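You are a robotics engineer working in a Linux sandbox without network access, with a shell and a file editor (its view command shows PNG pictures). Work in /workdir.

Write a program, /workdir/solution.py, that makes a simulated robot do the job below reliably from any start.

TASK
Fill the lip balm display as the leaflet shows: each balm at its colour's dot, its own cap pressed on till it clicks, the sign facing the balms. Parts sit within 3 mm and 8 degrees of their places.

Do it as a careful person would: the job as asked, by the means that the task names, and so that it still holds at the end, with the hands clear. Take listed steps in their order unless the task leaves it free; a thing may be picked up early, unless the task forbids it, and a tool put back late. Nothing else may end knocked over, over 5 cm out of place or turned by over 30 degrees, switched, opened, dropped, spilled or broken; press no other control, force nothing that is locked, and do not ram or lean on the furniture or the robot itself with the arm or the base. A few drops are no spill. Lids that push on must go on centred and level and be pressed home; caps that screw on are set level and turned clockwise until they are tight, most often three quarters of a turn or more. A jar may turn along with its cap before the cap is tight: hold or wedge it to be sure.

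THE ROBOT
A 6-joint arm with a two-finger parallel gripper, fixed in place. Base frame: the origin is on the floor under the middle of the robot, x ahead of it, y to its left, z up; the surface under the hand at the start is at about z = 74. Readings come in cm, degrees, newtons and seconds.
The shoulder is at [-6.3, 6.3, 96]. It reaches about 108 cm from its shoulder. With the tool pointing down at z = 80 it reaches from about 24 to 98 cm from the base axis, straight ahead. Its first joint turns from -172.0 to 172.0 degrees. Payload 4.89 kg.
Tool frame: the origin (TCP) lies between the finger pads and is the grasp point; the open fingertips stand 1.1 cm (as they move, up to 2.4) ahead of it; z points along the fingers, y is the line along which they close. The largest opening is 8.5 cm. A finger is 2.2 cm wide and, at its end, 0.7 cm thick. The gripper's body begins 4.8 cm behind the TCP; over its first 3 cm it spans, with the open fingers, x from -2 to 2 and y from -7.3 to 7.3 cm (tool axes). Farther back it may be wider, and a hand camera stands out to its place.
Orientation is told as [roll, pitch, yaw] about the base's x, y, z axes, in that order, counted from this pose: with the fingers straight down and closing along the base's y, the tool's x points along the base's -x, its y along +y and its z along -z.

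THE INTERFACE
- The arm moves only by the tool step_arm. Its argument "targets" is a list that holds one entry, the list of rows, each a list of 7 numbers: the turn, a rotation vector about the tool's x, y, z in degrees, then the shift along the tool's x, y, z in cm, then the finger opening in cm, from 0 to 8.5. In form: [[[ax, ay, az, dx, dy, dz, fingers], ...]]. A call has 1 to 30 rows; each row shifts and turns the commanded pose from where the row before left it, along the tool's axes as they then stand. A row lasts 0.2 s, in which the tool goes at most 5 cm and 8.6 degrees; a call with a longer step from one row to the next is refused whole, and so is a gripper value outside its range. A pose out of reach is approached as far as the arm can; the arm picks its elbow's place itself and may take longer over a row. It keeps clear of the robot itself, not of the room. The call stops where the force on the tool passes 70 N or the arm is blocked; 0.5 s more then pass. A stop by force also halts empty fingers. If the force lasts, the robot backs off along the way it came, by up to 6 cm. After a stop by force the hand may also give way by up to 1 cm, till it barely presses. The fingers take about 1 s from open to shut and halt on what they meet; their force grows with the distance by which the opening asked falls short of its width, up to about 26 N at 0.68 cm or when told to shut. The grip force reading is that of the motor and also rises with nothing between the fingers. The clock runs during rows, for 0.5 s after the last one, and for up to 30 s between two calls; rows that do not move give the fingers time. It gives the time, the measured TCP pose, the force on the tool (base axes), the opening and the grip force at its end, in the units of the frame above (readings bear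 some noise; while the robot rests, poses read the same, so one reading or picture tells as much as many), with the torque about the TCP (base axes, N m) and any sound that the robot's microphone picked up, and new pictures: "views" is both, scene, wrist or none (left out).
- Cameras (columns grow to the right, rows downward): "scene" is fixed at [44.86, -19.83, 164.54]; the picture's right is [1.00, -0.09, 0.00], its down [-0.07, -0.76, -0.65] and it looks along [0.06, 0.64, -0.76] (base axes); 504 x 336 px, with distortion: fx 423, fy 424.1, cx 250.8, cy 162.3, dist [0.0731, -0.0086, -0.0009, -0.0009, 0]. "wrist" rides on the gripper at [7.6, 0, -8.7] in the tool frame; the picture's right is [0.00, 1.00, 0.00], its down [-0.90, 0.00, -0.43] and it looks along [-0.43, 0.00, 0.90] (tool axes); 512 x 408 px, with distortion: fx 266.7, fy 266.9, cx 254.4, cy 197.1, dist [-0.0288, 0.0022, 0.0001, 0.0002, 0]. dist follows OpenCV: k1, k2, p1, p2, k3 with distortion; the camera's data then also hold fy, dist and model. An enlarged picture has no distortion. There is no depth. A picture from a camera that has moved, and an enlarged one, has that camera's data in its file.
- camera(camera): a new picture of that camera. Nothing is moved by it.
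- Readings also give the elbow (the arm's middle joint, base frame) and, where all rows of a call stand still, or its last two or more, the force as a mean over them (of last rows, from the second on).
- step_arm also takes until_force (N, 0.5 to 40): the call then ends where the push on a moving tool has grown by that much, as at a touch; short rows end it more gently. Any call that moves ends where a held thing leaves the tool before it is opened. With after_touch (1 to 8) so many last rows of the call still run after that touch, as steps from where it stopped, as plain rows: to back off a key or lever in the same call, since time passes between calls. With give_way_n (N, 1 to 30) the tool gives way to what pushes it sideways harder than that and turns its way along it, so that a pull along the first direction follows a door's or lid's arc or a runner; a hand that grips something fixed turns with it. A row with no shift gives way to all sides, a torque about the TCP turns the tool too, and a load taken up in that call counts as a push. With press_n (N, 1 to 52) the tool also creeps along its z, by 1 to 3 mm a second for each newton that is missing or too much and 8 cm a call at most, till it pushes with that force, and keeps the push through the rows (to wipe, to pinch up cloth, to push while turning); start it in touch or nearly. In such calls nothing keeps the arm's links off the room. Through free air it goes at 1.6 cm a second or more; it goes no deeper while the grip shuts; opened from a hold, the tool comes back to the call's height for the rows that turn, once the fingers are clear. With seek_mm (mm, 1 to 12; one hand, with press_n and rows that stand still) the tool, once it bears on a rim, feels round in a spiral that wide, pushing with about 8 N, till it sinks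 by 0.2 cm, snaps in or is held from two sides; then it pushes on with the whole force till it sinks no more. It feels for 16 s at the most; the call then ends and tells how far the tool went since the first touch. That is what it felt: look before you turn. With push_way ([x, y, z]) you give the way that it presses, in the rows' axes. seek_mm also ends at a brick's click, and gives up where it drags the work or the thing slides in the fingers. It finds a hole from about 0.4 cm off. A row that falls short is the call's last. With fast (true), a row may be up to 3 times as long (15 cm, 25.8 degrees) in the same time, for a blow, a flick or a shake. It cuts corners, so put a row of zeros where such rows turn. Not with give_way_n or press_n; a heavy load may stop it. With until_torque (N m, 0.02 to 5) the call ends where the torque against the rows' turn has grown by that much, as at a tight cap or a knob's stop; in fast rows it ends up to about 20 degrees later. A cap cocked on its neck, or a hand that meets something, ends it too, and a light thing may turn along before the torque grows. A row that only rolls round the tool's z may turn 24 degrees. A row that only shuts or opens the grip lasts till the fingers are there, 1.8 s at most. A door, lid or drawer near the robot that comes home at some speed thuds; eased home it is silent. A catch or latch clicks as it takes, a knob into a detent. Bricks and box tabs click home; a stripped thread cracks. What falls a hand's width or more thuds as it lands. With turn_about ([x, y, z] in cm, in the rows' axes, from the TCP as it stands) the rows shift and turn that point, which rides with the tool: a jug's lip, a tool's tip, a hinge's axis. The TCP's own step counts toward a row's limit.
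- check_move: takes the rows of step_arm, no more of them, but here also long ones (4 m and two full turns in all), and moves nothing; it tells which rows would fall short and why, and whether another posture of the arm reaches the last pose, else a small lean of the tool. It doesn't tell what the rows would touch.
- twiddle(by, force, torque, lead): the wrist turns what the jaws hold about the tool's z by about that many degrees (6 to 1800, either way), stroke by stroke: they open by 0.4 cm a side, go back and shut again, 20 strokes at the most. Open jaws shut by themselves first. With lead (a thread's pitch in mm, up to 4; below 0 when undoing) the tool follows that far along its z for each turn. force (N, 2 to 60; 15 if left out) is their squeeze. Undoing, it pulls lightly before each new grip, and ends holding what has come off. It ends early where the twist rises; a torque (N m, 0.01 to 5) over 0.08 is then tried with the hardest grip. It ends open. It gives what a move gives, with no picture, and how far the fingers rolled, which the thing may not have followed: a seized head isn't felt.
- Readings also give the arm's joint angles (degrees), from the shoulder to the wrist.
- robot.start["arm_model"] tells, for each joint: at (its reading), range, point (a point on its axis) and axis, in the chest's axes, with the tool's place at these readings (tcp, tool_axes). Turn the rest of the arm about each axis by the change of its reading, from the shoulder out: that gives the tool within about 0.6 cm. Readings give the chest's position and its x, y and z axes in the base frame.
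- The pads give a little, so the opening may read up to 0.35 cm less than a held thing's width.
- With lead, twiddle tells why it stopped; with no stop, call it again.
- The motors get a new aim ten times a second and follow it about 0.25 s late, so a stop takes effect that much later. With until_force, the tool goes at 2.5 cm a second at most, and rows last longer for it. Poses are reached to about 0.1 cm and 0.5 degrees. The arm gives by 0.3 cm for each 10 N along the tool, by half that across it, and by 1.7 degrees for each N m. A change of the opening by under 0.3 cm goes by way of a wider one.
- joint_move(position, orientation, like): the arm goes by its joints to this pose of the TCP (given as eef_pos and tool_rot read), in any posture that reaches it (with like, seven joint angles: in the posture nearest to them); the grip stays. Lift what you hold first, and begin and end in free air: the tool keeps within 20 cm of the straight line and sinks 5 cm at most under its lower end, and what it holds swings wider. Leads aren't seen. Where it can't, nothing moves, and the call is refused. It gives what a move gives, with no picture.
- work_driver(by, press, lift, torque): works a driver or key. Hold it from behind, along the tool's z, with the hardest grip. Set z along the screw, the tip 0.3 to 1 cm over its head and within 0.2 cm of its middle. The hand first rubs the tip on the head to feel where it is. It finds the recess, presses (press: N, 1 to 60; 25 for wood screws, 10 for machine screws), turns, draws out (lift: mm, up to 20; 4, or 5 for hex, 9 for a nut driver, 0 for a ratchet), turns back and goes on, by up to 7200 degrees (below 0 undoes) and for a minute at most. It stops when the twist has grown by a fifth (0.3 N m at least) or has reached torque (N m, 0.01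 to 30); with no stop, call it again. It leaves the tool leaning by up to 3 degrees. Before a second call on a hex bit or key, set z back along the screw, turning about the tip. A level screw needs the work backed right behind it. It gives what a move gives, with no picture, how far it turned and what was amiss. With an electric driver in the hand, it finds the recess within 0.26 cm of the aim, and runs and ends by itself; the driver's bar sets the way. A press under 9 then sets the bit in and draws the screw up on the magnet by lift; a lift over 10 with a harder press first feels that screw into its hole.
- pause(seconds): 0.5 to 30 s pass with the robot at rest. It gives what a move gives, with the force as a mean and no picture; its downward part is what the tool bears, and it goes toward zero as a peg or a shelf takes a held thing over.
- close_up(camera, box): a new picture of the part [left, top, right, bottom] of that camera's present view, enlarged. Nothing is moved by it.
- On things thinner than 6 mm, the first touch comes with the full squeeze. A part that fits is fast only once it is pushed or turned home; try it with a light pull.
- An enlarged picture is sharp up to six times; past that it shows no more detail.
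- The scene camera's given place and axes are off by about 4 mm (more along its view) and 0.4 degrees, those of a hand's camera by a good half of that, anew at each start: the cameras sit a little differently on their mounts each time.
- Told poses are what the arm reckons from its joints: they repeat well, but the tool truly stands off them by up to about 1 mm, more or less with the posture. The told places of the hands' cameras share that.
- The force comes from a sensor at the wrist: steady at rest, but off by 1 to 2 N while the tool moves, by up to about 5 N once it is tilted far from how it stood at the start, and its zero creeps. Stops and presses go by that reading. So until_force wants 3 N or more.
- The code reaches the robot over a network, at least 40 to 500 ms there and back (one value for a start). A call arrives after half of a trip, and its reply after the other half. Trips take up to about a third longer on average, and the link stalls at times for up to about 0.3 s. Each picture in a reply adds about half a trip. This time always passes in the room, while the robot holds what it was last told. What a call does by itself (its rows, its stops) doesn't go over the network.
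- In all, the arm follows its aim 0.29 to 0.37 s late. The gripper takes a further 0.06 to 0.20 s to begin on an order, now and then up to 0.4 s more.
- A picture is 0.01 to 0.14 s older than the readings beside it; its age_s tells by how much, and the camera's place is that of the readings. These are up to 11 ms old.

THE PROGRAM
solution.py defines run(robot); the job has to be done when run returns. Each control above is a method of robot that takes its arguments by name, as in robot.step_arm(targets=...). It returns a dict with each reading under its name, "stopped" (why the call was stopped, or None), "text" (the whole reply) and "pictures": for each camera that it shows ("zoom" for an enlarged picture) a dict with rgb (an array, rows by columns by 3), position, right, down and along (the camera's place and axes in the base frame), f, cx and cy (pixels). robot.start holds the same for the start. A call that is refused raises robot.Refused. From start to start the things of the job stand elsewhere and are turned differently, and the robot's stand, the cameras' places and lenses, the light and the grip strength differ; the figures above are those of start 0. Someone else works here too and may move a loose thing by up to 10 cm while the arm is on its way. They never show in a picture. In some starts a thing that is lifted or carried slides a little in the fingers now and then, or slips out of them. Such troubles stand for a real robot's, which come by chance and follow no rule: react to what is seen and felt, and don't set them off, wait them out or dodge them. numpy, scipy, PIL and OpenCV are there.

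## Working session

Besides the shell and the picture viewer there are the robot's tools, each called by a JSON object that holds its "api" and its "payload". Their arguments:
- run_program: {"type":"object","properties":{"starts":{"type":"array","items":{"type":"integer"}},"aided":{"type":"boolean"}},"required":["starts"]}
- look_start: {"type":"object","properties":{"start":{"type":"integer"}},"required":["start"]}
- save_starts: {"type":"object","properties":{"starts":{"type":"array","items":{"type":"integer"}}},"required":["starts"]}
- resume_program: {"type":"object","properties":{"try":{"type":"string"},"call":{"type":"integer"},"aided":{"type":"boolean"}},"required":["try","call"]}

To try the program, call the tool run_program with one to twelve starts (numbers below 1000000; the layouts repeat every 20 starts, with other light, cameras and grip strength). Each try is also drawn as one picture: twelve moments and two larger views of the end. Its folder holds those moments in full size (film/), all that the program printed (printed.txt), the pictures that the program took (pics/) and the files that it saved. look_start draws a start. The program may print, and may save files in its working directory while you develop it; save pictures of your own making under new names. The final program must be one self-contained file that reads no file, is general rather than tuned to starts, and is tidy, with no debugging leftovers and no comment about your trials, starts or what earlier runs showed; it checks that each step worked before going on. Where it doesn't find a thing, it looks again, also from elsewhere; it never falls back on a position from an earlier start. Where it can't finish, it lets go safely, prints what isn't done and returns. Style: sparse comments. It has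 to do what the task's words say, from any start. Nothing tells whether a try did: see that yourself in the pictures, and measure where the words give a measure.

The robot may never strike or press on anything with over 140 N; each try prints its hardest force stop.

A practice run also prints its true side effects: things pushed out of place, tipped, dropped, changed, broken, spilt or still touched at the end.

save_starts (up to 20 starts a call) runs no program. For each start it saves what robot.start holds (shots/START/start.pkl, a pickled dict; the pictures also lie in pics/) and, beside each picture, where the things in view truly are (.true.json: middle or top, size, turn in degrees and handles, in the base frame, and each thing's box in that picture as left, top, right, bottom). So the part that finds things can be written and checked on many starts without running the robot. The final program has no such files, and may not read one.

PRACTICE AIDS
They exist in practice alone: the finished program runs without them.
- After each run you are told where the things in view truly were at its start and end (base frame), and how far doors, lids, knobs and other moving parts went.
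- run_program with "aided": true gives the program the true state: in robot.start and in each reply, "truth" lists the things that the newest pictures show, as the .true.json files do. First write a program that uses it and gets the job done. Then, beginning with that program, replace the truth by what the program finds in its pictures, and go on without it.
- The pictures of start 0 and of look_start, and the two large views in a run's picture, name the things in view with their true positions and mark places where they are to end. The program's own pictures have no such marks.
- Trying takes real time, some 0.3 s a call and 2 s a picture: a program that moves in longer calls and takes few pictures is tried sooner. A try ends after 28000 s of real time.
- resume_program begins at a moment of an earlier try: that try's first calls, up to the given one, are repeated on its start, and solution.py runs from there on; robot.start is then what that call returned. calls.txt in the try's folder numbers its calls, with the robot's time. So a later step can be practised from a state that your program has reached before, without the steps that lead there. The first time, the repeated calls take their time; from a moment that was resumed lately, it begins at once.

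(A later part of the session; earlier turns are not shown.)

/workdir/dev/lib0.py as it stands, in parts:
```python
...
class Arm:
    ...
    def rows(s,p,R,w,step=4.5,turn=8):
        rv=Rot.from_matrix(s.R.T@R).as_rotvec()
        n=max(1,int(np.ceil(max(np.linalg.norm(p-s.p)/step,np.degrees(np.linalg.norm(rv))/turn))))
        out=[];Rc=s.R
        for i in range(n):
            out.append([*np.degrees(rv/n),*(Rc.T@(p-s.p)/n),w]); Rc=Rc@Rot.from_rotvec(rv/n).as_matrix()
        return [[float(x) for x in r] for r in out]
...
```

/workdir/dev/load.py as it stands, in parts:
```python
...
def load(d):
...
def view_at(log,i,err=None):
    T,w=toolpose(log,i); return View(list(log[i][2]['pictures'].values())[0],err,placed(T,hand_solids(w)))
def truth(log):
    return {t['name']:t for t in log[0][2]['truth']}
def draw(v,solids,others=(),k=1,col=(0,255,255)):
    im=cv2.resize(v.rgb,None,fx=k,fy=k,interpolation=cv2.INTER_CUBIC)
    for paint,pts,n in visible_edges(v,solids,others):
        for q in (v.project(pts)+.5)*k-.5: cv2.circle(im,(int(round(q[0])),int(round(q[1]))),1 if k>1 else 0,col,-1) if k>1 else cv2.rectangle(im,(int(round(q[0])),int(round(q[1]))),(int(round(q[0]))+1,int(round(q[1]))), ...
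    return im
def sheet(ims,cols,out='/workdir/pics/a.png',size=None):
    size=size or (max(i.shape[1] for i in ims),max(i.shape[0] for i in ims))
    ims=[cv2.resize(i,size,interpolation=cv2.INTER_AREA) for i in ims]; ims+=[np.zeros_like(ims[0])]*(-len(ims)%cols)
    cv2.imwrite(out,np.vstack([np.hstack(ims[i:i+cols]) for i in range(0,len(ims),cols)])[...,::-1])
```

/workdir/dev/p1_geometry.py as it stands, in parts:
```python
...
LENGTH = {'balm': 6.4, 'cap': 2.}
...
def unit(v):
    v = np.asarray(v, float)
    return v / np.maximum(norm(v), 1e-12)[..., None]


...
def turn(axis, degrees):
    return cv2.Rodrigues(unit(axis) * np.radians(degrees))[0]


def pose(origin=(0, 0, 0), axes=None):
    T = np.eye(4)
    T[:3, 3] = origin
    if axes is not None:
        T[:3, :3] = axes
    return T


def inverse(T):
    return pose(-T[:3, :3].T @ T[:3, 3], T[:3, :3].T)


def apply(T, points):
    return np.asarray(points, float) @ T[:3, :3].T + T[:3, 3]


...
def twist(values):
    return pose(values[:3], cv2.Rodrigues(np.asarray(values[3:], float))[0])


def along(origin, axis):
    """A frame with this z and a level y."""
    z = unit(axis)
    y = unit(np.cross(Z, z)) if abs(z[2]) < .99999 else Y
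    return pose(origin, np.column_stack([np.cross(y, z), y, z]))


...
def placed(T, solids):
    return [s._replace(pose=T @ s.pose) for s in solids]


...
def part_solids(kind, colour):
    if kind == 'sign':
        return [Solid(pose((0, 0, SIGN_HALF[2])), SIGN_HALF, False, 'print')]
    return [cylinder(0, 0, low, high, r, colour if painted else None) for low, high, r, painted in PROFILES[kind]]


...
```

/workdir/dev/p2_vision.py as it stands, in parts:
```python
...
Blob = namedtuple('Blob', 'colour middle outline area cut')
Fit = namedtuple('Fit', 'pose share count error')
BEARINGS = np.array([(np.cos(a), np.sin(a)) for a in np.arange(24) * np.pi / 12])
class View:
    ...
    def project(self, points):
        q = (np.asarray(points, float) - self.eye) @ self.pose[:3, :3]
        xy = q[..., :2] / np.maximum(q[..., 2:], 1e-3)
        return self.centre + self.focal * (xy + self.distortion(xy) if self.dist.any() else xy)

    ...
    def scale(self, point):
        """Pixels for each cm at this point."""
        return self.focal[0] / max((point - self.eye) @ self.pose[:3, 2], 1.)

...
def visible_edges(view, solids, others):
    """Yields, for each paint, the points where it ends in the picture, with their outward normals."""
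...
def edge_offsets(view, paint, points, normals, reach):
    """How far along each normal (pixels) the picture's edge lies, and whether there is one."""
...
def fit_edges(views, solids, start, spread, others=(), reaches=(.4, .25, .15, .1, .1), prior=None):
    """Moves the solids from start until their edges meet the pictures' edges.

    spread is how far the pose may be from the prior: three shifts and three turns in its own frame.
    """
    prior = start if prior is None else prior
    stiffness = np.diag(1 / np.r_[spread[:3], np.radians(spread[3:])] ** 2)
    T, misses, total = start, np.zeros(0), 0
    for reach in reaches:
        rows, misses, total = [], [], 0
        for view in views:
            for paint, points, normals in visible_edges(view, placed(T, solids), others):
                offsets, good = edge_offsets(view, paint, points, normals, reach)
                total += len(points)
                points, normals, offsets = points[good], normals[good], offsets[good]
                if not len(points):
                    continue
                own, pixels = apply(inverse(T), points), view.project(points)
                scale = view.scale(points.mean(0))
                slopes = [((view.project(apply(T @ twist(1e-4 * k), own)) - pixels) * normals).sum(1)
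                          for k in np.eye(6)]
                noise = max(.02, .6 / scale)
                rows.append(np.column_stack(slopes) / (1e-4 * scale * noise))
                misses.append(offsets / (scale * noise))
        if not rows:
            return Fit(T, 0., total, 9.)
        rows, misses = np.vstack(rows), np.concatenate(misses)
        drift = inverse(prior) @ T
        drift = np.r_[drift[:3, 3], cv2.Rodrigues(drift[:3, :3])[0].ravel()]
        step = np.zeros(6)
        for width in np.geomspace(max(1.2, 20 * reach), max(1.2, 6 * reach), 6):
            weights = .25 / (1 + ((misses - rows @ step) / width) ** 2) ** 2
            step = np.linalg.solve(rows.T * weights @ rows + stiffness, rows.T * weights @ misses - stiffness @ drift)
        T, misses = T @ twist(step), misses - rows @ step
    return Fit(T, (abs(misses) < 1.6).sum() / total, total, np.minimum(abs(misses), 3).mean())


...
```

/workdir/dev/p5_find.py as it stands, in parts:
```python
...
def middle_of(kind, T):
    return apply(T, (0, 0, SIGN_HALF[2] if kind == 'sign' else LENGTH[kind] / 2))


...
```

```bash
cd /workdir && cat dev/rec.py dev/load.py dev/collect.py dev/t4.py dev/t2.py; ls runs shots | head -60
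```

```text
import pickle as _pickle, time as _time
class _Rec:
    def __init__(s, robot):
        s.r, s.start, s.Refused, s.log = robot, robot.start, robot.Refused, []
        s.keep('start', {}, robot.start, 0)
    def keep(s, name, kw, r, dt):
        r = dict(r); r['pictures'] = {c: {k: v for k, v in p.items() if k != 'rgb'} for c, p in (r.get('pictures') or {}).items()}
        s.log.append((name, kw, r, dt))
    def __getattr__(s, name):
        def call(**kw):
            t = _time.time(); r = getattr(s.r, name)(**kw); s.keep(name, kw, r, _time.time() - t); return r
        return call
_run = run
def run(robot):
    r = _Rec(robot); globals()['REC'] = r; t = _time.time()
    try: _run(r)
    finally:
        _pickle.dump((r.log, globals().get('EXTRA')), open('log.pkl', 'wb'))
        pics = [l[3] for l in r.log[1:] if l[2]['pictures']]
        print('WALL %.0f s, calls %d (%.0f s), pictures %d (%.0f s)' % (_time.time() - t, len(r.log), sum(l[3] for l in r.log), len(pics), sum(pics)))
import pickle,glob,json,time,os,sys
for _f in sorted(glob.glob('/workdir/dev/p[1-9]_*.py')): exec(compile(open(_f).read(),_f,'exec'))
def load(d):
    log,extra=pickle.load(open(f'{d}/log.pkl','rb'))
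    fs=[f for f in sorted(glob.glob(f'{d}/pics/*.png'),key=lambda f:int(os.path.basename(f).split('_')[0])) if not os.path.basename(f).startswith('000')]
    k=0
    for i,(n,kw,r,dt) in enumerate(log):
        for c,p in sorted(r['pictures'].items()):
            if i==0:
                st=int(d.split('start')[-1]); f=f'/workdir/shots/{st}/pics/000_{c}.png'
                if not os.path.exists(f): f=f'{d}/pics/000_{c}.png'
            else: f=fs[k]; k+=1
            p['rgb']=cv2.imread(f)[...,::-1].copy(); p['file']=f
    return log,extra
def toolpose(log,i):
    while 'eef_pos' not in log[i][2]: i-=1
    r=log[i][2]; a=r['tool_rot']; return pose(r['eef_pos'],tool_axes(a[2],-a[1],a[0])),r['width']
def view_at(log,i,err=None):
    T,w=toolpose(log,i); return View(list(log[i][2]['pictures'].values())[0],err,placed(T,hand_solids(w)))
def truth(log):
    return {t['name']:t for t in log[0][2]['truth']}
def draw(v,solids,others=(),k=1,col=(0,255,255)):
    im=cv2.resize(v.rgb,None,fx=k,fy=k,interpolation=cv2.INTER_CUBIC)
    for paint,pts,n in visible_edges(v,solids,others):
        for q in (v.project(pts)+.5)*k-.5: cv2.circle(im,(int(round(q[0])),int(round(q[1]))),1 if k>1 else 0,col,-1) if k>1 else cv2.rectangle(im,(int(round(q[0])),int(round(q[1]))),(int(round(q[0]))+1,int(round(q[1]))),col,-1)
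    return im
def sheet(ims,cols,out='/workdir/pics/a.png',size=None):
    size=size or (max(i.shape[1] for i in ims),max(i.shape[0] for i in ims))
    ims=[cv2.resize(i,size,interpolation=cv2.INTER_AREA) for i in ims]; ims+=[np.zeros_like(ims[0])]*(-len(ims)%cols)
    cv2.imwrite(out,np.vstack([np.hstack(ims[i:i+cols]) for i in range(0,len(ims),cols)])[...,::-1])
EXTRA=[]
def run(robot):
    desk=Desk(); hand=Hand(robot,desk); arm=hand.arm
    TR={t['name']:t for t in robot.start['truth']}
    v=View(robot.start['pictures']['scene']); w=View(robot.start['pictures']['wrist'],None,placed(arm.pose,hand_solids(8.5)))
    c=v.at_height(v.centre,74.6); xy,yaw,sc=fit_mat([v,w],c,heading(c)-90,44,88)
    desk.mat=pose([*xy,74],turn(Z,yaw)); desk.loose['sign',None]=desk.mat@SIGN_HOME
    b=TR['marble display block']; desk.block=pose(np.array(b['centre'])+1.5*Z,turn(Z,b['yaw']))
    def tag(*a): EXTRA.append((len(REC.log)-1,*a))
    for u in (-36,-12,12,36):
        t=desk.on_mat(u,-8)
        hand.travel_to_first(hand.view_poses(t,np.array([-2.9,0,25.7]),[(yaw+90,0),(heading(t),0),(heading(t),8),(heading(t),16),(heading(t),24)])); hand.snap(); tag('survey')
    t=desk.block[:3,3]+.01*Z; done=[]
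    for y,tl in ((-90,0),(-30,0),(30,0),(90,0),(0,25),(0,-15)):
        try: hand.travel_to_first(hand.view_poses(t,np.array([2.,0,14]),[(yaw+90+y+d,tl) for d in (0,-10,10,-20,20)]))
        except Trouble as e: print('skip',y,tl,e); continue
        hand.snap(apply(desk.block,[(x,y,0) for x in (-11,11) for y in (-3.6,3.2)])); tag('block')
    arm.grip(3.0)
    n=0
    for name,t in TR.items():
        col=name.split()[0]
        if col not in COLOURS: continue
        kind='cap' if 'cap' in name else 'balm'; c=np.array(t['centre'])
        if t['tilt']<5:
            if (COLOURS.index(col)+int(xy[0])+(kind=='cap'))%2: continue
            ch=[[(heading(c)+d,tl) for tl in (0,10,20) for d in (0,-30,30,60,-60)]]
        else: ch=[[(t['yaw']+k+d,tl) for tl in (0,10,-10,20,-20) for d in (0,-20,20,-40,40)] for k in (0,90,180,270)]
        for choices in ch:
            try: hand.travel_to_first(hand.view_poses(c,np.array([0,0,11.]),choices))
            except Trouble as e: print('skip',name,e); continue
            hand.snap(c,4.2 if kind=='balm' else 2.8); tag('part',kind,col)
    t=desk.on_mat(26.5,4,5.6)
    for d in (-30,30):
        try: hand.travel_to_first(hand.view_poses(t,np.array([0,0,14.]),[(yaw+90+d,tl) for tl in (15,25,5)],[('sign',None)])); hand.snap(t,11); tag('sign')
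        except Trouble as e: print('skip sign',e)
exec(open('/workdir/dev/load.py').read())
CAL=pickle.load(open('dev/cal.pkl','rb'))
ims=[]
for d in sorted(CAL):
    log,ex=load(d); TR=truth(log); B,E=CAL[d]; t0=time.time()
    desk=Desk(); M=np.array(TR['header sign']['centre'][:2])-[21.55,-15.9]
    vs=[view_at(log,e[0]) for e in ex if e[1]=='survey']
    g=guess_block(vs,77.4); print(d,len(g),(g[0]-B)[:3,3].round(1),round(heading(g[0][:3,0])-heading(B[:3,0]),1),end=' ')
    vs=[view_at(log,e[0],E) for e in ex if e[1]=='survey']
    xy,yaw,sc=fit_mat(vs,np.r_[M+1,74.6],-44,4,4); print('mat',(xy-M).round(2),round(yaw,1),round(sc,3),round(time.time()-t0,1))
    desk.mat=pose([*xy,74],turn(Z,yaw)); desk.block=B; desk.loose['sign',None]=desk.mat@SIGN_HOME
    out=[]
    for c in COLOURS:
        S=[s for v in vs for s in sightings(v,c,desk)]; taken=[]
        for kind in ('balm','cap'):
            t=TR[f'{c} lip balm' if kind=='balm' else f'{c} balm cap']; g=likeliest(kind,S,taken)
            if g is None: out.append(f'{c}{kind} MISSING'); continue
            taken.append(middle_of(kind,g.pose)); e=norm(taken[-1]-t['centre']); bad=(g.pose[2,2]>.5)!=(t['tilt']<45)
            out.append(f"{c[0]}{kind[0]}:{e:.1f}/{g.error:.2f}"+('!POSE' if bad else '')+('!!FAR' if e>1 else ''))
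        out.append(f'({len(S)})')
    print('  ',' '.join(out),round(time.time()-t0,1))
    o=[]
    for e in ex:
        if e[1]!='part': continue
        kind,c=e[2:]; t=TR[f'{c} lip balm' if kind=='balm' else f'{c} balm cap']; v=view_at(log,e[0],E)
        G=[g for s in sightings(v,c,desk) for g in s if g.kind==kind]
        if not G: o.append(f'{c[0]}{kind[0]} NONE'); continue
        G=sorted(G,key=lambda g:g.error)
        up=[g for g in G if g.pose[2,2]>.5][:1]; ly=[g for g in G if g.pose[2,2]<.5][:1]
        fs=[fit_edges([v],part_solids(kind,c),g.pose,np.array([1,1,.3,1,1,.01]) if g.pose[2,2]>.5 else np.array([.3,1,1,20,2,.01])) for g in up+ly]
        f=max(fs,key=lambda f:f.share); s=f"{c[0]}{kind[0]}{'L' if t['tilt']>45 else 'U'}{'' if (f.pose[2,2]>.5)==(t['tilt']<45) else '!!'} "+'/'.join('%.2f'%g.share for g in fs)
        P=f.pose
        if kind=='balm':
            a,b=white_outline([v],P,[]),white_outline([v],turned_over(kind,P),[]); s+=' w%.2f'%(max(a,b)/min(a,b))
            if b>a: P=turned_over(kind,P)
            s+=' h%.0f'%heading(P[:3,2]) if t['tilt']>45 else ' up%.0f'%P[2,2]
        else:
            h=hollowness(v,P); s+='' if h is None else ' H%.3f'%h
        o.append(s+' e%.2f'%norm(middle_of(kind,P)-t['centre']))
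    print('  ',' | '.join(o))
exec(open('/workdir/dev/load.py').read())
def calibrate(views,poses):
    marks=np.array([(x,y,0) for x in HOLE_X.values() for y in (DOT_Y,HOLE_Y)])
    seen=[v.project(apply(T,marks)) for v,T in zip(views,poses)]
    def misses(x):
        out=[x[6:9]/.3*.1,x[9:]/.005*.1]
        pts=apply(poses[0]@twist(x[:6]),marks)
        for v,q in zip(views,seen):
            v.pose=v.told@twist(x[6:]); out.append(((v.project(pts)-q)/v.scale(pts[0])).ravel()/.2)
        return np.concatenate(out)
    r=least_squares(misses,np.zeros(12),x_scale=[1,1,1,.05,.05,.05]*2); m=misses(r.x)
    return poses[0]@twist(r.x[:6]),twist(r.x[6:]),np.sqrt((m[6:]**2).mean())*.2,r.x[6:]
if __name__=='__main__':
  ims=[]; CAL={}
  for d in sorted(glob.glob('runs/00[67]_start*')):
    log,ex=load(d); TR=truth(log); b=TR['marble display block']; B=pose(np.array(b['centre'])+1.5*Z,turn(Z,b['yaw']))
    vs=[view_at(log,e[0]) for e in ex if e[1]=='block']; t=time.time()
    fits=[fit_edges([v],block_marks(),B,np.array([1,1,1,3,3,3.]),reaches=(.8,.6,.4,.25,.15,.1,.1)) for v in vs]
    print(d,[(round(f.share,2),f.count,round(f.error,2)) for f in fits],round(time.time()-t,1))
    ims.append(draw(vs[0],placed(fits[0].pose,block_marks()),k=2))
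    T,E,rms,x=calibrate(vs,[f.pose for f in fits])
    f=fit_edges(vs,block_marks(),T,np.array([1,1,1,3,3,3.]),reaches=(.15,.1,.1))
    print('   rms %.3f'%rms,'E',x[:3].round(2),np.degrees(x[3:]).round(2),'block err',(apply(f.pose,(0,0,-1.5))-b['centre']).round(2),round(heading(f.pose[:3,0])-b['yaw'],1),round(angle(f.pose[:3,2],Z),1),b['tilt'],round(f.share,2))
    CAL[d]=(f.pose,E)
    # mean radial/shift residuals for each kind of mark
    R={}
    for v in vs:
        g=fit_edges([v],block_marks(),f.pose,np.array([1,1,1,.3,.3,.3]),reaches=(.15,.1))
        for paint,p,n in visible_edges(v,placed(g.pose,block_marks()),()):
            o,ok=edge_offsets(v,paint,p,n,.15); own=apply(inverse(g.pose),p); q=np.array([v.at_height(a,pz) for a,pz in zip(v.project(p)+o[:,None]*n,p[:,2])]); q=apply(inverse(g.pose),q)
            for a,c,k in zip(own,q,ok):
                if not k: continue
                if a[1]>2: 
                    if abs(a[0])>9: R.setdefault('end',[]).append(abs(c[0]))
                    else: R.setdefault('slot%d'%(a[1]>SLOT_Y),[]).append(c[1])
                else:
                    cy=HOLE_Y if paint=='dark' else DOT_Y; cx=np.round((a[0]-2)/4)*4+2; nm='hole' if paint=='dark' else 'dot'
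                    if abs(a[1]-cy)>.45*(1.6 if nm=='hole' else 1): R.setdefault(nm+'y%d'%(a[1]>cy),[]).append(cy+np.sign(a[1]-cy)*np.hypot(c[0]-cx,c[1]-cy))
    print('   ',{k:round(float(np.median(v)),3) for k,v in sorted(R.items())})
  pickle.dump(CAL,open('dev/cal.pkl','wb')); sheet(ims[:2],2)
runs:
002_start3
003_start0
004_start4
005_start4
006_start11
006_start18
007_start0
007_start16
007_start17
007_start2
007_start5
007_start9

shots:
0
1
10
11
12
13
14
15
16
17
18
19
2
3
4
5
6
7
8
9
```

View /workdir/start0/pics/000_scene.png

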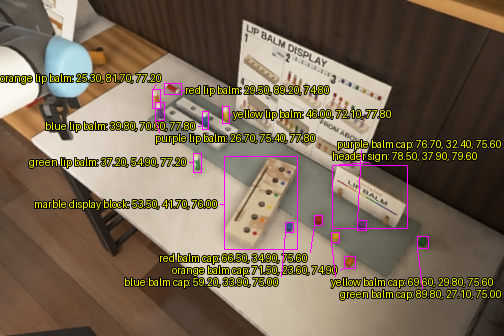

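```bash
cd /workdir && cat > dev/t5.py <<'EOF'
exec(open('/workdir/dev/load.py').read())
for d in ['runs/007_start0']:
    log,ex=load(d)
    vs=[view_at(log,e[0]) for e in ex if e[1]=='survey']
    sheet([v.rgb for v in vs],2,size=(768,612))
    for t in log[0][2]['truth']: print({k:v for k,v in t.items() if k!='box'})
EOF
python3 dev/t5.py; nproc
```

```text
{'name': 'marble display block', 'centre': [53.5, 41.7, 76.0], 'size': [25.0, 8.0, 3.0], 'yaw': 58.0, 'tilt': 2, 'foot_top_z': [74.0, 78.1]}
{'name': 'red lip balm', 'centre': [29.5, 89.2, 74.8], 'size': [1.6, 1.6, 6.4], 'yaw': -134.0, 'tilt': 90, 'foot_top_z': [73.7, 75.9]}
{'name': 'orange lip balm', 'centre': [25.3, 81.7, 77.2], 'size': [1.6, 1.6, 6.4], 'yaw': 132.0, 'tilt': 0, 'foot_top_z': [74.0, 80.4]}
{'name': 'yellow lip balm', 'centre': [46.0, 72.1, 77.8], 'size': [1.6, 1.6, 6.4], 'yaw': 127.0, 'tilt': 0, 'foot_top_z': [74.6, 81.0]}
{'name': 'green lip balm', 'centre': [37.2, 54.9, 77.2], 'size': [1.6, 1.6, 6.4], 'yaw': 136.0, 'tilt': 0, 'foot_top_z': [74.0, 80.4]}
{'name': 'blue lip balm', 'centre': [39.8, 70.6, 77.8], 'size': [1.6, 1.6, 6.4], 'yaw': -108.0, 'tilt': 0, 'foot_top_z': [74.6, 81.0]}
{'name': 'purple lip balm', 'centre': [26.7, 75.4, 77.8], 'size': [1.6, 1.6, 6.4], 'yaw': 96.0, 'tilt': 0, 'foot_top_z': [74.6, 81.0]}
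{'name': 'header sign', 'centre': [78.5, 37.9, 79.6], 'size': [18.0, 0.4, 10.0], 'yaw': -45.0, 'tilt': 0, 'foot_top_z': [74.6, 84.6]}
{'name': 'red balm cap', 'centre': [66.5, 34.9, 75.6], 'size': [1.7, 1.7, 2.0], 'yaw': -45.0, 'tilt': 0, 'foot_top_z': [74.6, 76.6]}
{'name': 'orange balm cap', 'centre': [71.5, 23.6, 74.9], 'size': [1.7, 1.7, 2.0], 'yaw': 135.0, 'tilt': 90, 'foot_top_z': [73.7, 76.1]}
{'name': 'yellow balm cap', 'centre': [69.6, 29.8, 75.6], 'size': [1.7, 1.7, 2.0], 'yaw': 152.0, 'tilt': 0, 'foot_top_z': [74.6, 76.6]}
{'name': 'green balm cap', 'centre': [89.8, 27.1, 75.0], 'size': [1.7, 1.7, 2.0], 'yaw': -7.0, 'tilt': 0, 'foot_top_z': [74.0, 76.0]}
{'name': 'blue balm cap', 'centre': [59.2, 33.9, 75.0], 'size': [1.7, 1.7, 2.0], 'yaw': -134.0, 'tilt': 0, 'foot_top_z': [74.0, 76.0]}
{'name': 'purple balm cap', 'centre': [76.7, 32.4, 75.6], 'size': [1.7, 1.7, 2.0], 'yaw': -45.0, 'tilt': 0, 'foot_top_z': [74.6, 76.6]}
2
```

View /workdir/pics/a.png

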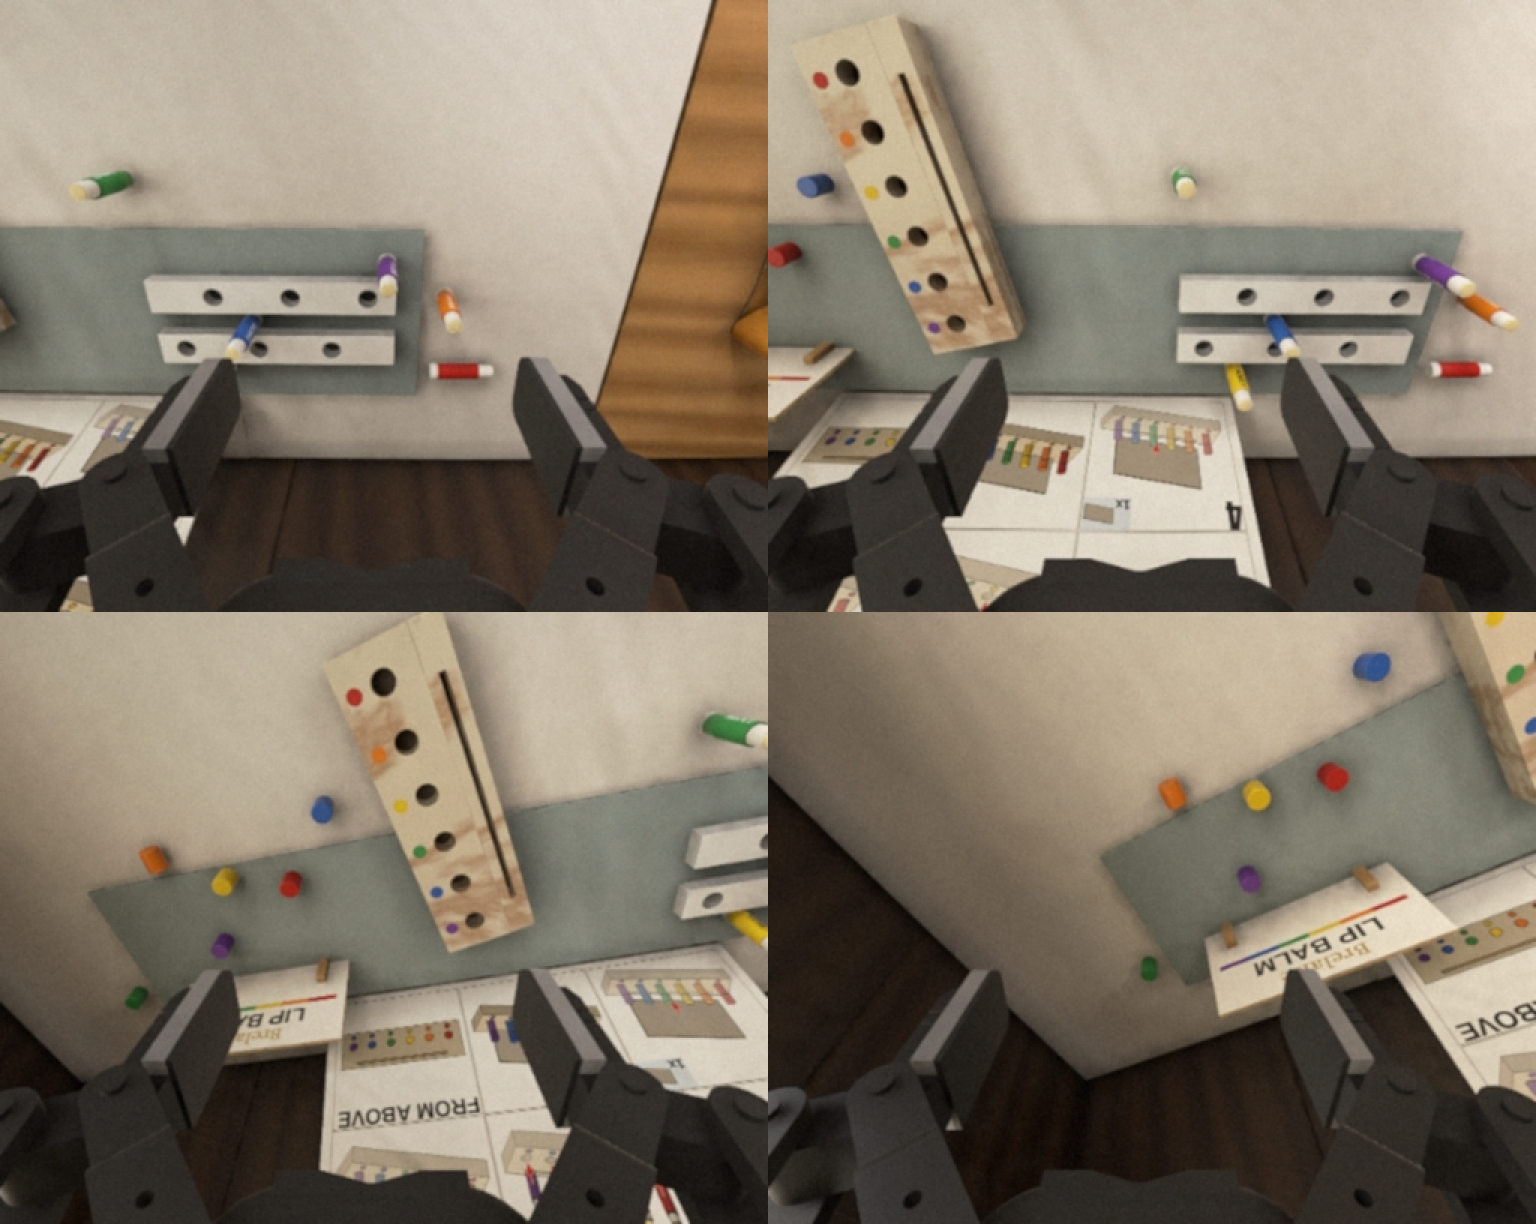

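```bash
cd /workdir && python3 - <<'EOF'
s=open('dev/p2_vision.py').read()
s=s.replace("Fit = namedtuple('Fit', 'pose share count error')","Fit = namedtuple('Fit', 'pose share count swell')")
s=s.replace("""    spread is how far the pose may be from the prior: three shifts and three turns in its own frame.
    \"\"\"
    prior = start if prior is None else prior
    stiffness = np.diag(1 / np.r_[spread[:3], np.radians(spread[3:])] ** 2)
    T, misses, total = start, np.zeros(0), 0
""","""    spread is how far the pose may be from the prior: three shifts and three turns in its own frame.
    A seventh unknown takes up how much blur swells the shapes.
    \"\"\"
    prior = start if prior is None else prior
    stiffness = np.diag(1 / np.r_[spread[:3], np.radians(spread[3:]), .015] ** 2)
    T, misses, total, step = start, np.zeros(0), 0, np.zeros(7)
""")
s=s.replace("""                rows.append(np.column_stack(slopes) / (1e-4 * scale * noise))""","""                rows.append(np.column_stack([np.transpose(slopes) / (1e-4 * scale), np.ones(len(own))]) / noise)""")
s=s.replace("return Fit(T, 0., total, 9.)","return Fit(T, 0., total, 0.)")
s=s.replace("""cv2.Rodrigues(drift[:3, :3])[0].ravel()]
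        step = np.zeros(6)""","""cv2.Rodrigues(drift[:3, :3])[0].ravel(), 0]
        step = np.zeros(7)""")
s=s.replace("T @ twist(step), misses","T @ twist(step[:6]), misses")
s=s.replace("total, np.minimum(abs(misses), 3).mean())","total, step[6])")
open('dev/p2_vision.py','w').write(s)
EOF
cat > dev/t6.py <<'EOF'
exec(open('/workdir/dev/load.py').read())
CAL=pickle.load(open('dev/cal.pkl','rb'))
ims=[]
for d in sorted(CAL):
    log,ex=load(d); TR=truth(log); B,E=CAL[d]
    parts={}
    for e in ex:
        if e[1]=='part': parts.setdefault(e[2:],[]).append(view_at(log,e[0],E))
    for (kind,c),vs in parts.items():
        t=TR[f'{c} lip balm' if kind=='balm' else f'{c} balm cap']; C=np.array(t['centre'])
        if t['tilt']>45: starts=[along(C-a*LENGTH[kind]/2,a) for a in (turn(Z,t['yaw']+k)@X for k in (0,180))]; sp=np.array([1,1,1,20,5,.01])
        else: starts=[pose(C-Z*LENGTH[kind]/2)]; sp=np.array([1,1,.05,.3,.3,.01])
        fs=[fit_edges(vs,part_solids(kind,c),T,sp) for T in starts]; f=max(fs,key=lambda f:f.share)
        R={}
        for v in vs:
            for paint,p,n in visible_edges(v,placed(f.pose,part_solids(kind,c)),()):
                o,ok=edge_offsets(v,paint,p,n,.12); own=apply(inverse(f.pose),p); sc=v.scale(p[0])
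                ax=unit(v.project(p+.01*f.pose[:3,2])-v.project(p)); al=(ax*n).sum(1)
                for a,b,k,l in zip(own,o/sc,ok,al):
                    if k: R.setdefault('side' if abs(l)<.2 else ('top' if a[2]>LENGTH[kind]/2 else 'foot') if abs(l)>.7 else 'x',[]).append(b)
        print(d[-7:],kind,c[:3],'L' if t['tilt']>45 else 'U',len(vs),'sh %.2f sw %.3f'%(f.share,f.swell),(middle_of(kind,f.pose)-C).round(2),{k:round(float(np.median(v)),3) for k,v in sorted(R.items()) if k!='x'})
        if len(ims)<60: ims.append(draw(vs[0],placed(f.pose,part_solids(kind,c))))
sheet(ims[0:24:2],4)
EOF
python3 dev/t6.py
```

```text
start11 balm red L 4 sh 0.02 sw 0.001 [-0.04 -0.02  0.05] {'side': 0.018}
start11 balm yel U 1 sh 0.72 sw 0.001 [ 0.02 -0.03  0.01] {'side': 0.001, 'top': 0.005}
start11 balm gre L 4 sh 0.02 sw 0.001 [ 0.02 -0.01  0.49] {'side': -0.007}
start11 balm blu U 1 sh 0.87 sw -0.008 [ 0.09 -0.01  0.  ] {'foot': -0.019, 'side': -0.01, 'top': -0.013}
start11 cap ora U 1 sh 0.89 sw 0.018 [ 0.11 -0.02  0.01] {'foot': 0.015, 'side': 0.026, 'top': 0.018}
start11 cap yel L 4 sh 0.22 sw -0.004 [0.05 0.12 0.73] {'foot': -0.067, 'side': -0.003, 'top': -0.022}
start11 cap gre U 1 sh 0.75 sw 0.012 [ 0.12 -0.02  0.01] {'foot': 0.018, 'side': 0.007, 'top': 0.016}
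start11 cap pur U 1 sh 0.62 sw 0.010 [0.05 0.01 0.01] {'foot': 0.013, 'side': -0.004, 'top': 0.012}
start18 balm red U 1 sh 0.85 sw 0.004 [-0.01 -0.07  0.01] {'foot': -0.047, 'side': 0.007, 'top': 0.011}
start18 balm yel U 1 sh 0.71 sw 0.002 [-0.   -0.04  0.01] {'side': 0.003, 'top': 0.007}
start18 balm gre L 4 sh 0.03 sw 0.001 [-0.07  0.02 -0.12] {'side': 0.009}
start18 balm blu U 1 sh 0.78 sw 0.006 [ 0.06 -0.04  0.01] {'side': 0.009, 'top': 0.016}
start18 balm pur L 4 sh 0.01 sw 0.002 [-0.12 -0.07  0.11] {'side': 0.004}
start18 cap ora U 1 sh 1.00 sw 0.018 [ 0.1  -0.06  0.01] {'foot': 0.014, 'side': 0.028, 'top': 0.016}
start18 cap gre U 1 sh 0.77 sw 0.011 [ 0.11 -0.15  0.01] {'foot': 0.018, 'side': 0.008, 'top': 0.015}
start18 cap pur L 4 sh 0.20 sw 0.012 [-0.03  0.17  0.08] {'foot': 0.018, 'side': 0.018}
_start0 balm red L 4 sh 0.02 sw 0.004 [-0.01  0.03 -0.49] {'side': 0.006}
_start0 balm ora U 1 sh 0.69 sw 0.001 [-0.1   0.11  0.01] {'side': 0.001, 'top': 0.006}
_start0 balm gre U 1 sh 0.70 sw -0.001 [-0.07  0.05  0.01] {'side': 0.0, 'top': 0.004}
_start0 balm pur U 1 sh 0.59 sw -0.009 [-0.09  0.13  0.  ] {'side': -0.015, 'top': -0.01}
_start0 cap red U 1 sh 0.98 sw 0.015 [0.03 0.04 0.01] {'foot': 0.014, 'side': 0.023, 'top': 0.017}
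_start0 cap ora L 4 sh 0.27 sw -0.008 [-0.11 -0.18 -0.37] {'foot': -0.106, 'side': -0.013, 'top': -0.01}
_start0 cap yel U 1 sh 1.00 sw 0.019 [-0.04  0.13  0.01] {'foot': 0.011, 'side': 0.028, 'top': 0.016}
_start0 cap blu U 1 sh 0.50 sw 0.009 [-0.01  0.11  0.01] {'foot': 0.017, 'side': 0.004, 'top': 0.01}
start16 balm ora U 1 sh 0.73 sw 0.003 [-0.05  0.01  0.01] {'side': 0.002, 'top': 0.007}
start16 balm gre L 4 sh 0.02 sw 0.001 [ 0.02 -0.05  0.24] {'side': -0.019}
start16 balm pur U 1 sh 0.69 sw 0.001 [-0.05  0.02  0.01] {'side': 0.001, 'top': 0.004}
start16 cap red U 1 sh 0.98 sw 0.013 [0.02 0.04 0.01] {'foot': 0.011, 'side': 0.025, 'top': 0.013}
start16 cap yel U 1 sh 0.60 sw 0.008 [-0.01  0.04  0.  ] {'foot': 0.012, 'side': -0.014, 'top': 0.009}
start16 cap gre L 4 sh 0.28 sw -0.000 [ 0.19 -0.04  0.6 ] {'side': -0.001, 'top': 0.0}
start16 cap blu U 1 sh 0.63 sw 0.010 [ 0.   -0.    0.01] {'foot': 0.013, 'side': 0.003, 'top': 0.013}
start17 balm ora L 4 sh 0.01 sw -0.001 [-0.04  0.08 -0.45] {'side': 0.01}
start17 balm gre U 1 sh 0.70 sw -0.002 [-0.08 -0.05  0.01] {'side': -0.003, 'top': 0.001}
start17 balm pur L 4 sh 0.02 sw -0.002 [0.16 0.13 0.35] {'side': 0.003}
start17 cap red U 1 sh 0.83 sw 0.011 [0.05 0.   0.01] {'foot': 0.011, 'side': 0.016, 'top': 0.013}
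start17 cap yel U 1 sh 0.77 sw 0.008 [-0.02  0.03  0.01] {'foot': 0.014, 'side': -0.01, 'top': 0.011}
start17 cap blu U 1 sh 0.51 sw 0.007 [0.04 0.02 0.  ] {'side': 0.003, 'top': 0.007}
start17 cap pur L 4 sh 0.25 sw -0.003 [ 0.19  0.05 -0.41] {'foot': -0.018, 'side': -0.027}
_start2 balm red U 1 sh 0.74 sw -0.002 [-0.06  0.02  0.01] {'foot': -0.063, 'side': -0.002, 'top': 0.001}
_start2 balm yel U 1 sh 0.83 sw -0.005 [-0.04  0.06  0.  ] {'foot': -0.032, 'side': -0.004, 'top': -0.009}
_start2 balm blu U 1 sh 0.73 sw -0.009 [-0.03 -0.    0.  ] {'foot': -0.032, 'side': -0.009, 'top': -0.016}
_start2 cap ora U 1 sh 0.67 sw 0.005 [-0.07  0.03  0.  ] {'foot': 0.007, 'side': -0.03, 'top': 0.006}
_start2 cap gre L 4 sh 0.23 sw 0.000 [0.2  0.06 0.44] {'foot': 0.001, 'side': -0.008}
_start2 cap pur U 1 sh 0.64 sw 0.005 [-0.07  0.04  0.  ] {'foot': 0.006, 'side': -0.032, 'top': 0.007}
_start5 balm ora U 1 sh 0.76 sw -0.010 [ 0.11  0.07 -0.  ] {'side': -0.017, 'top': -0.013}
_start5 balm gre U 1 sh 0.80 sw 0.004 [0.07 0.09 0.01] {'side': 0.008, 'top': 0.009}
_start5 balm pur U 1 sh 0.72 sw 0.005 [0.14 0.09 0.01] {'foot': -0.052, 'side': 0.006, 'top': 0.01}
_start5 cap red L 4 sh 0.24 sw -0.002 [-0.07 -0.08 -0.35] {'foot': -0.103, 'side': -0.008, 'top': -0.005}
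_start5 cap ora L 4 sh 0.23 sw 0.003 [-0.09  0.    0.11] {'foot': 0.011, 'side': 0.008}
_start5 cap yel U 1 sh 1.00 sw 0.022 [0.26 0.03 0.01] {'foot': 0.018, 'side': 0.029, 'top': 0.021}
_start5 cap blu U 1 sh 0.82 sw 0.015 [0.26 0.08 0.01] {'foot': 0.019, 'side': 0.018, 'top': 0.018}
_start9 balm red L 4 sh 0.02 sw 0.001 [-0.03  0.02 -0.24] {'side': 0.003}
_start9 balm yel U 1 sh 0.79 sw 0.005 [-0.04  0.03  0.01] {'foot': -0.067, 'side': 0.009, 'top': 0.01}
_start9 balm blu U 1 sh 0.67 sw 0.001 [0.05 0.01 0.01] {'side': 0.002, 'top': 0.006}
_start9 cap red L 4 sh 0.25 sw 0.002 [-0.06 -0.15 -0.42] {'side': 0.001, 'top': -0.001}
_start9 cap ora U 1 sh 0.58 sw 0.011 [0.01 0.08 0.01] {'foot': 0.013, 'side': 0.018, 'top': 0.013}
_start9 cap gre U 1 sh 0.77 sw 0.008 [0.03 0.03 0.01] {'foot': 0.016, 'side': -0.01, 'top': 0.011}
_start9 cap pur U 1 sh 0.85 sw 0.010 [0.07 0.1  0.01] {'foot': 0.013, 'side': 0.011, 'top': 0.013}
```

```bash
cd /workdir && sed -i 's/for k in (0,180))\]/for k in (90,270))]/; s/sheet(ims\[0:24:2\],4)/sheet([ims[i] for i in (4,6,7,23,27,34,40,41,2,5,11,19)],4)/' dev/t6.py && python3 dev/t6.py | grep ' L '
```

```text
start11 balm red L 4 sh 0.55 sw -0.012 [ 0.05 -0.13  0.07] {'foot': -0.018, 'side': -0.002, 'top': -0.036}
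start11 balm gre L 4 sh 0.58 sw -0.018 [0.15 0.01 0.08] {'foot': -0.035, 'side': -0.021, 'top': -0.022}
start11 cap yel L 4 sh 0.58 sw 0.007 [ 0.03 -0.05  0.05] {'foot': 0.005, 'side': 0.014, 'top': 0.009}
start18 balm gre L 4 sh 0.52 sw 0.000 [ 0.12 -0.04  0.1 ] {'foot': -0.006, 'side': -0.0, 'top': -0.079}
start18 balm pur L 4 sh 0.58 sw -0.015 [ 0.14 -0.08  0.05] {'foot': -0.028, 'side': -0.014, 'top': -0.029}
start18 cap pur L 4 sh 0.63 sw -0.001 [ 0.06 -0.13  0.11] {'foot': -0.004, 'side': -0.002, 'top': 0.004}
_start0 balm red L 4 sh 0.62 sw -0.009 [-0.02  0.09  0.1 ] {'foot': -0.009, 'side': -0.012, 'top': -0.071}
_start0 cap ora L 4 sh 0.86 sw -0.000 [-0.02  0.02  0.12] {'foot': 0.001, 'side': 0.002, 'top': 0.002}
start16 balm gre L 4 sh 0.67 sw -0.019 [0.03 0.04 0.07] {'foot': -0.021, 'side': -0.024, 'top': -0.09}
start16 cap gre L 4 sh 0.74 sw 0.005 [-0.02 -0.03  0.02] {'foot': 0.012, 'side': 0.002, 'top': 0.006}
start17 balm ora L 4 sh 0.53 sw -0.023 [ 0.03 -0.04  0.12] {'foot': -0.03, 'side': -0.022, 'top': -0.063}
start17 balm pur L 4 sh 0.55 sw -0.027 [ 0.01 -0.03  0.09] {'foot': -0.033, 'side': -0.025, 'top': -0.042}
start17 cap pur L 4 sh 0.68 sw -0.000 [-0.01 -0.04  0.04] {'foot': -0.0, 'side': 0.0, 'top': 0.001}
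_start2 cap gre L 4 sh 0.57 sw 0.005 [-0.01  0.06 -0.1 ] {'foot': 0.015, 'side': -0.003, 'top': 0.022}
_start5 cap red L 4 sh 0.86 sw 0.007 [ 0.14 -0.    0.17] {'foot': 0.012, 'side': 0.004, 'top': 0.01}
_start5 cap ora L 4 sh 0.80 sw 0.004 [ 0.22 -0.04  0.17] {'foot': 0.002, 'side': 0.008, 'top': -0.002}
_start9 balm red L 4 sh 0.63 sw -0.002 [0.01 0.1  0.02] {'foot': -0.001, 'side': -0.004, 'top': -0.08}
_start9 cap red L 4 sh 0.88 sw 0.003 [-0.03  0.1   0.07] {'foot': 0.005, 'side': 0.001, 'top': 0.01}
```

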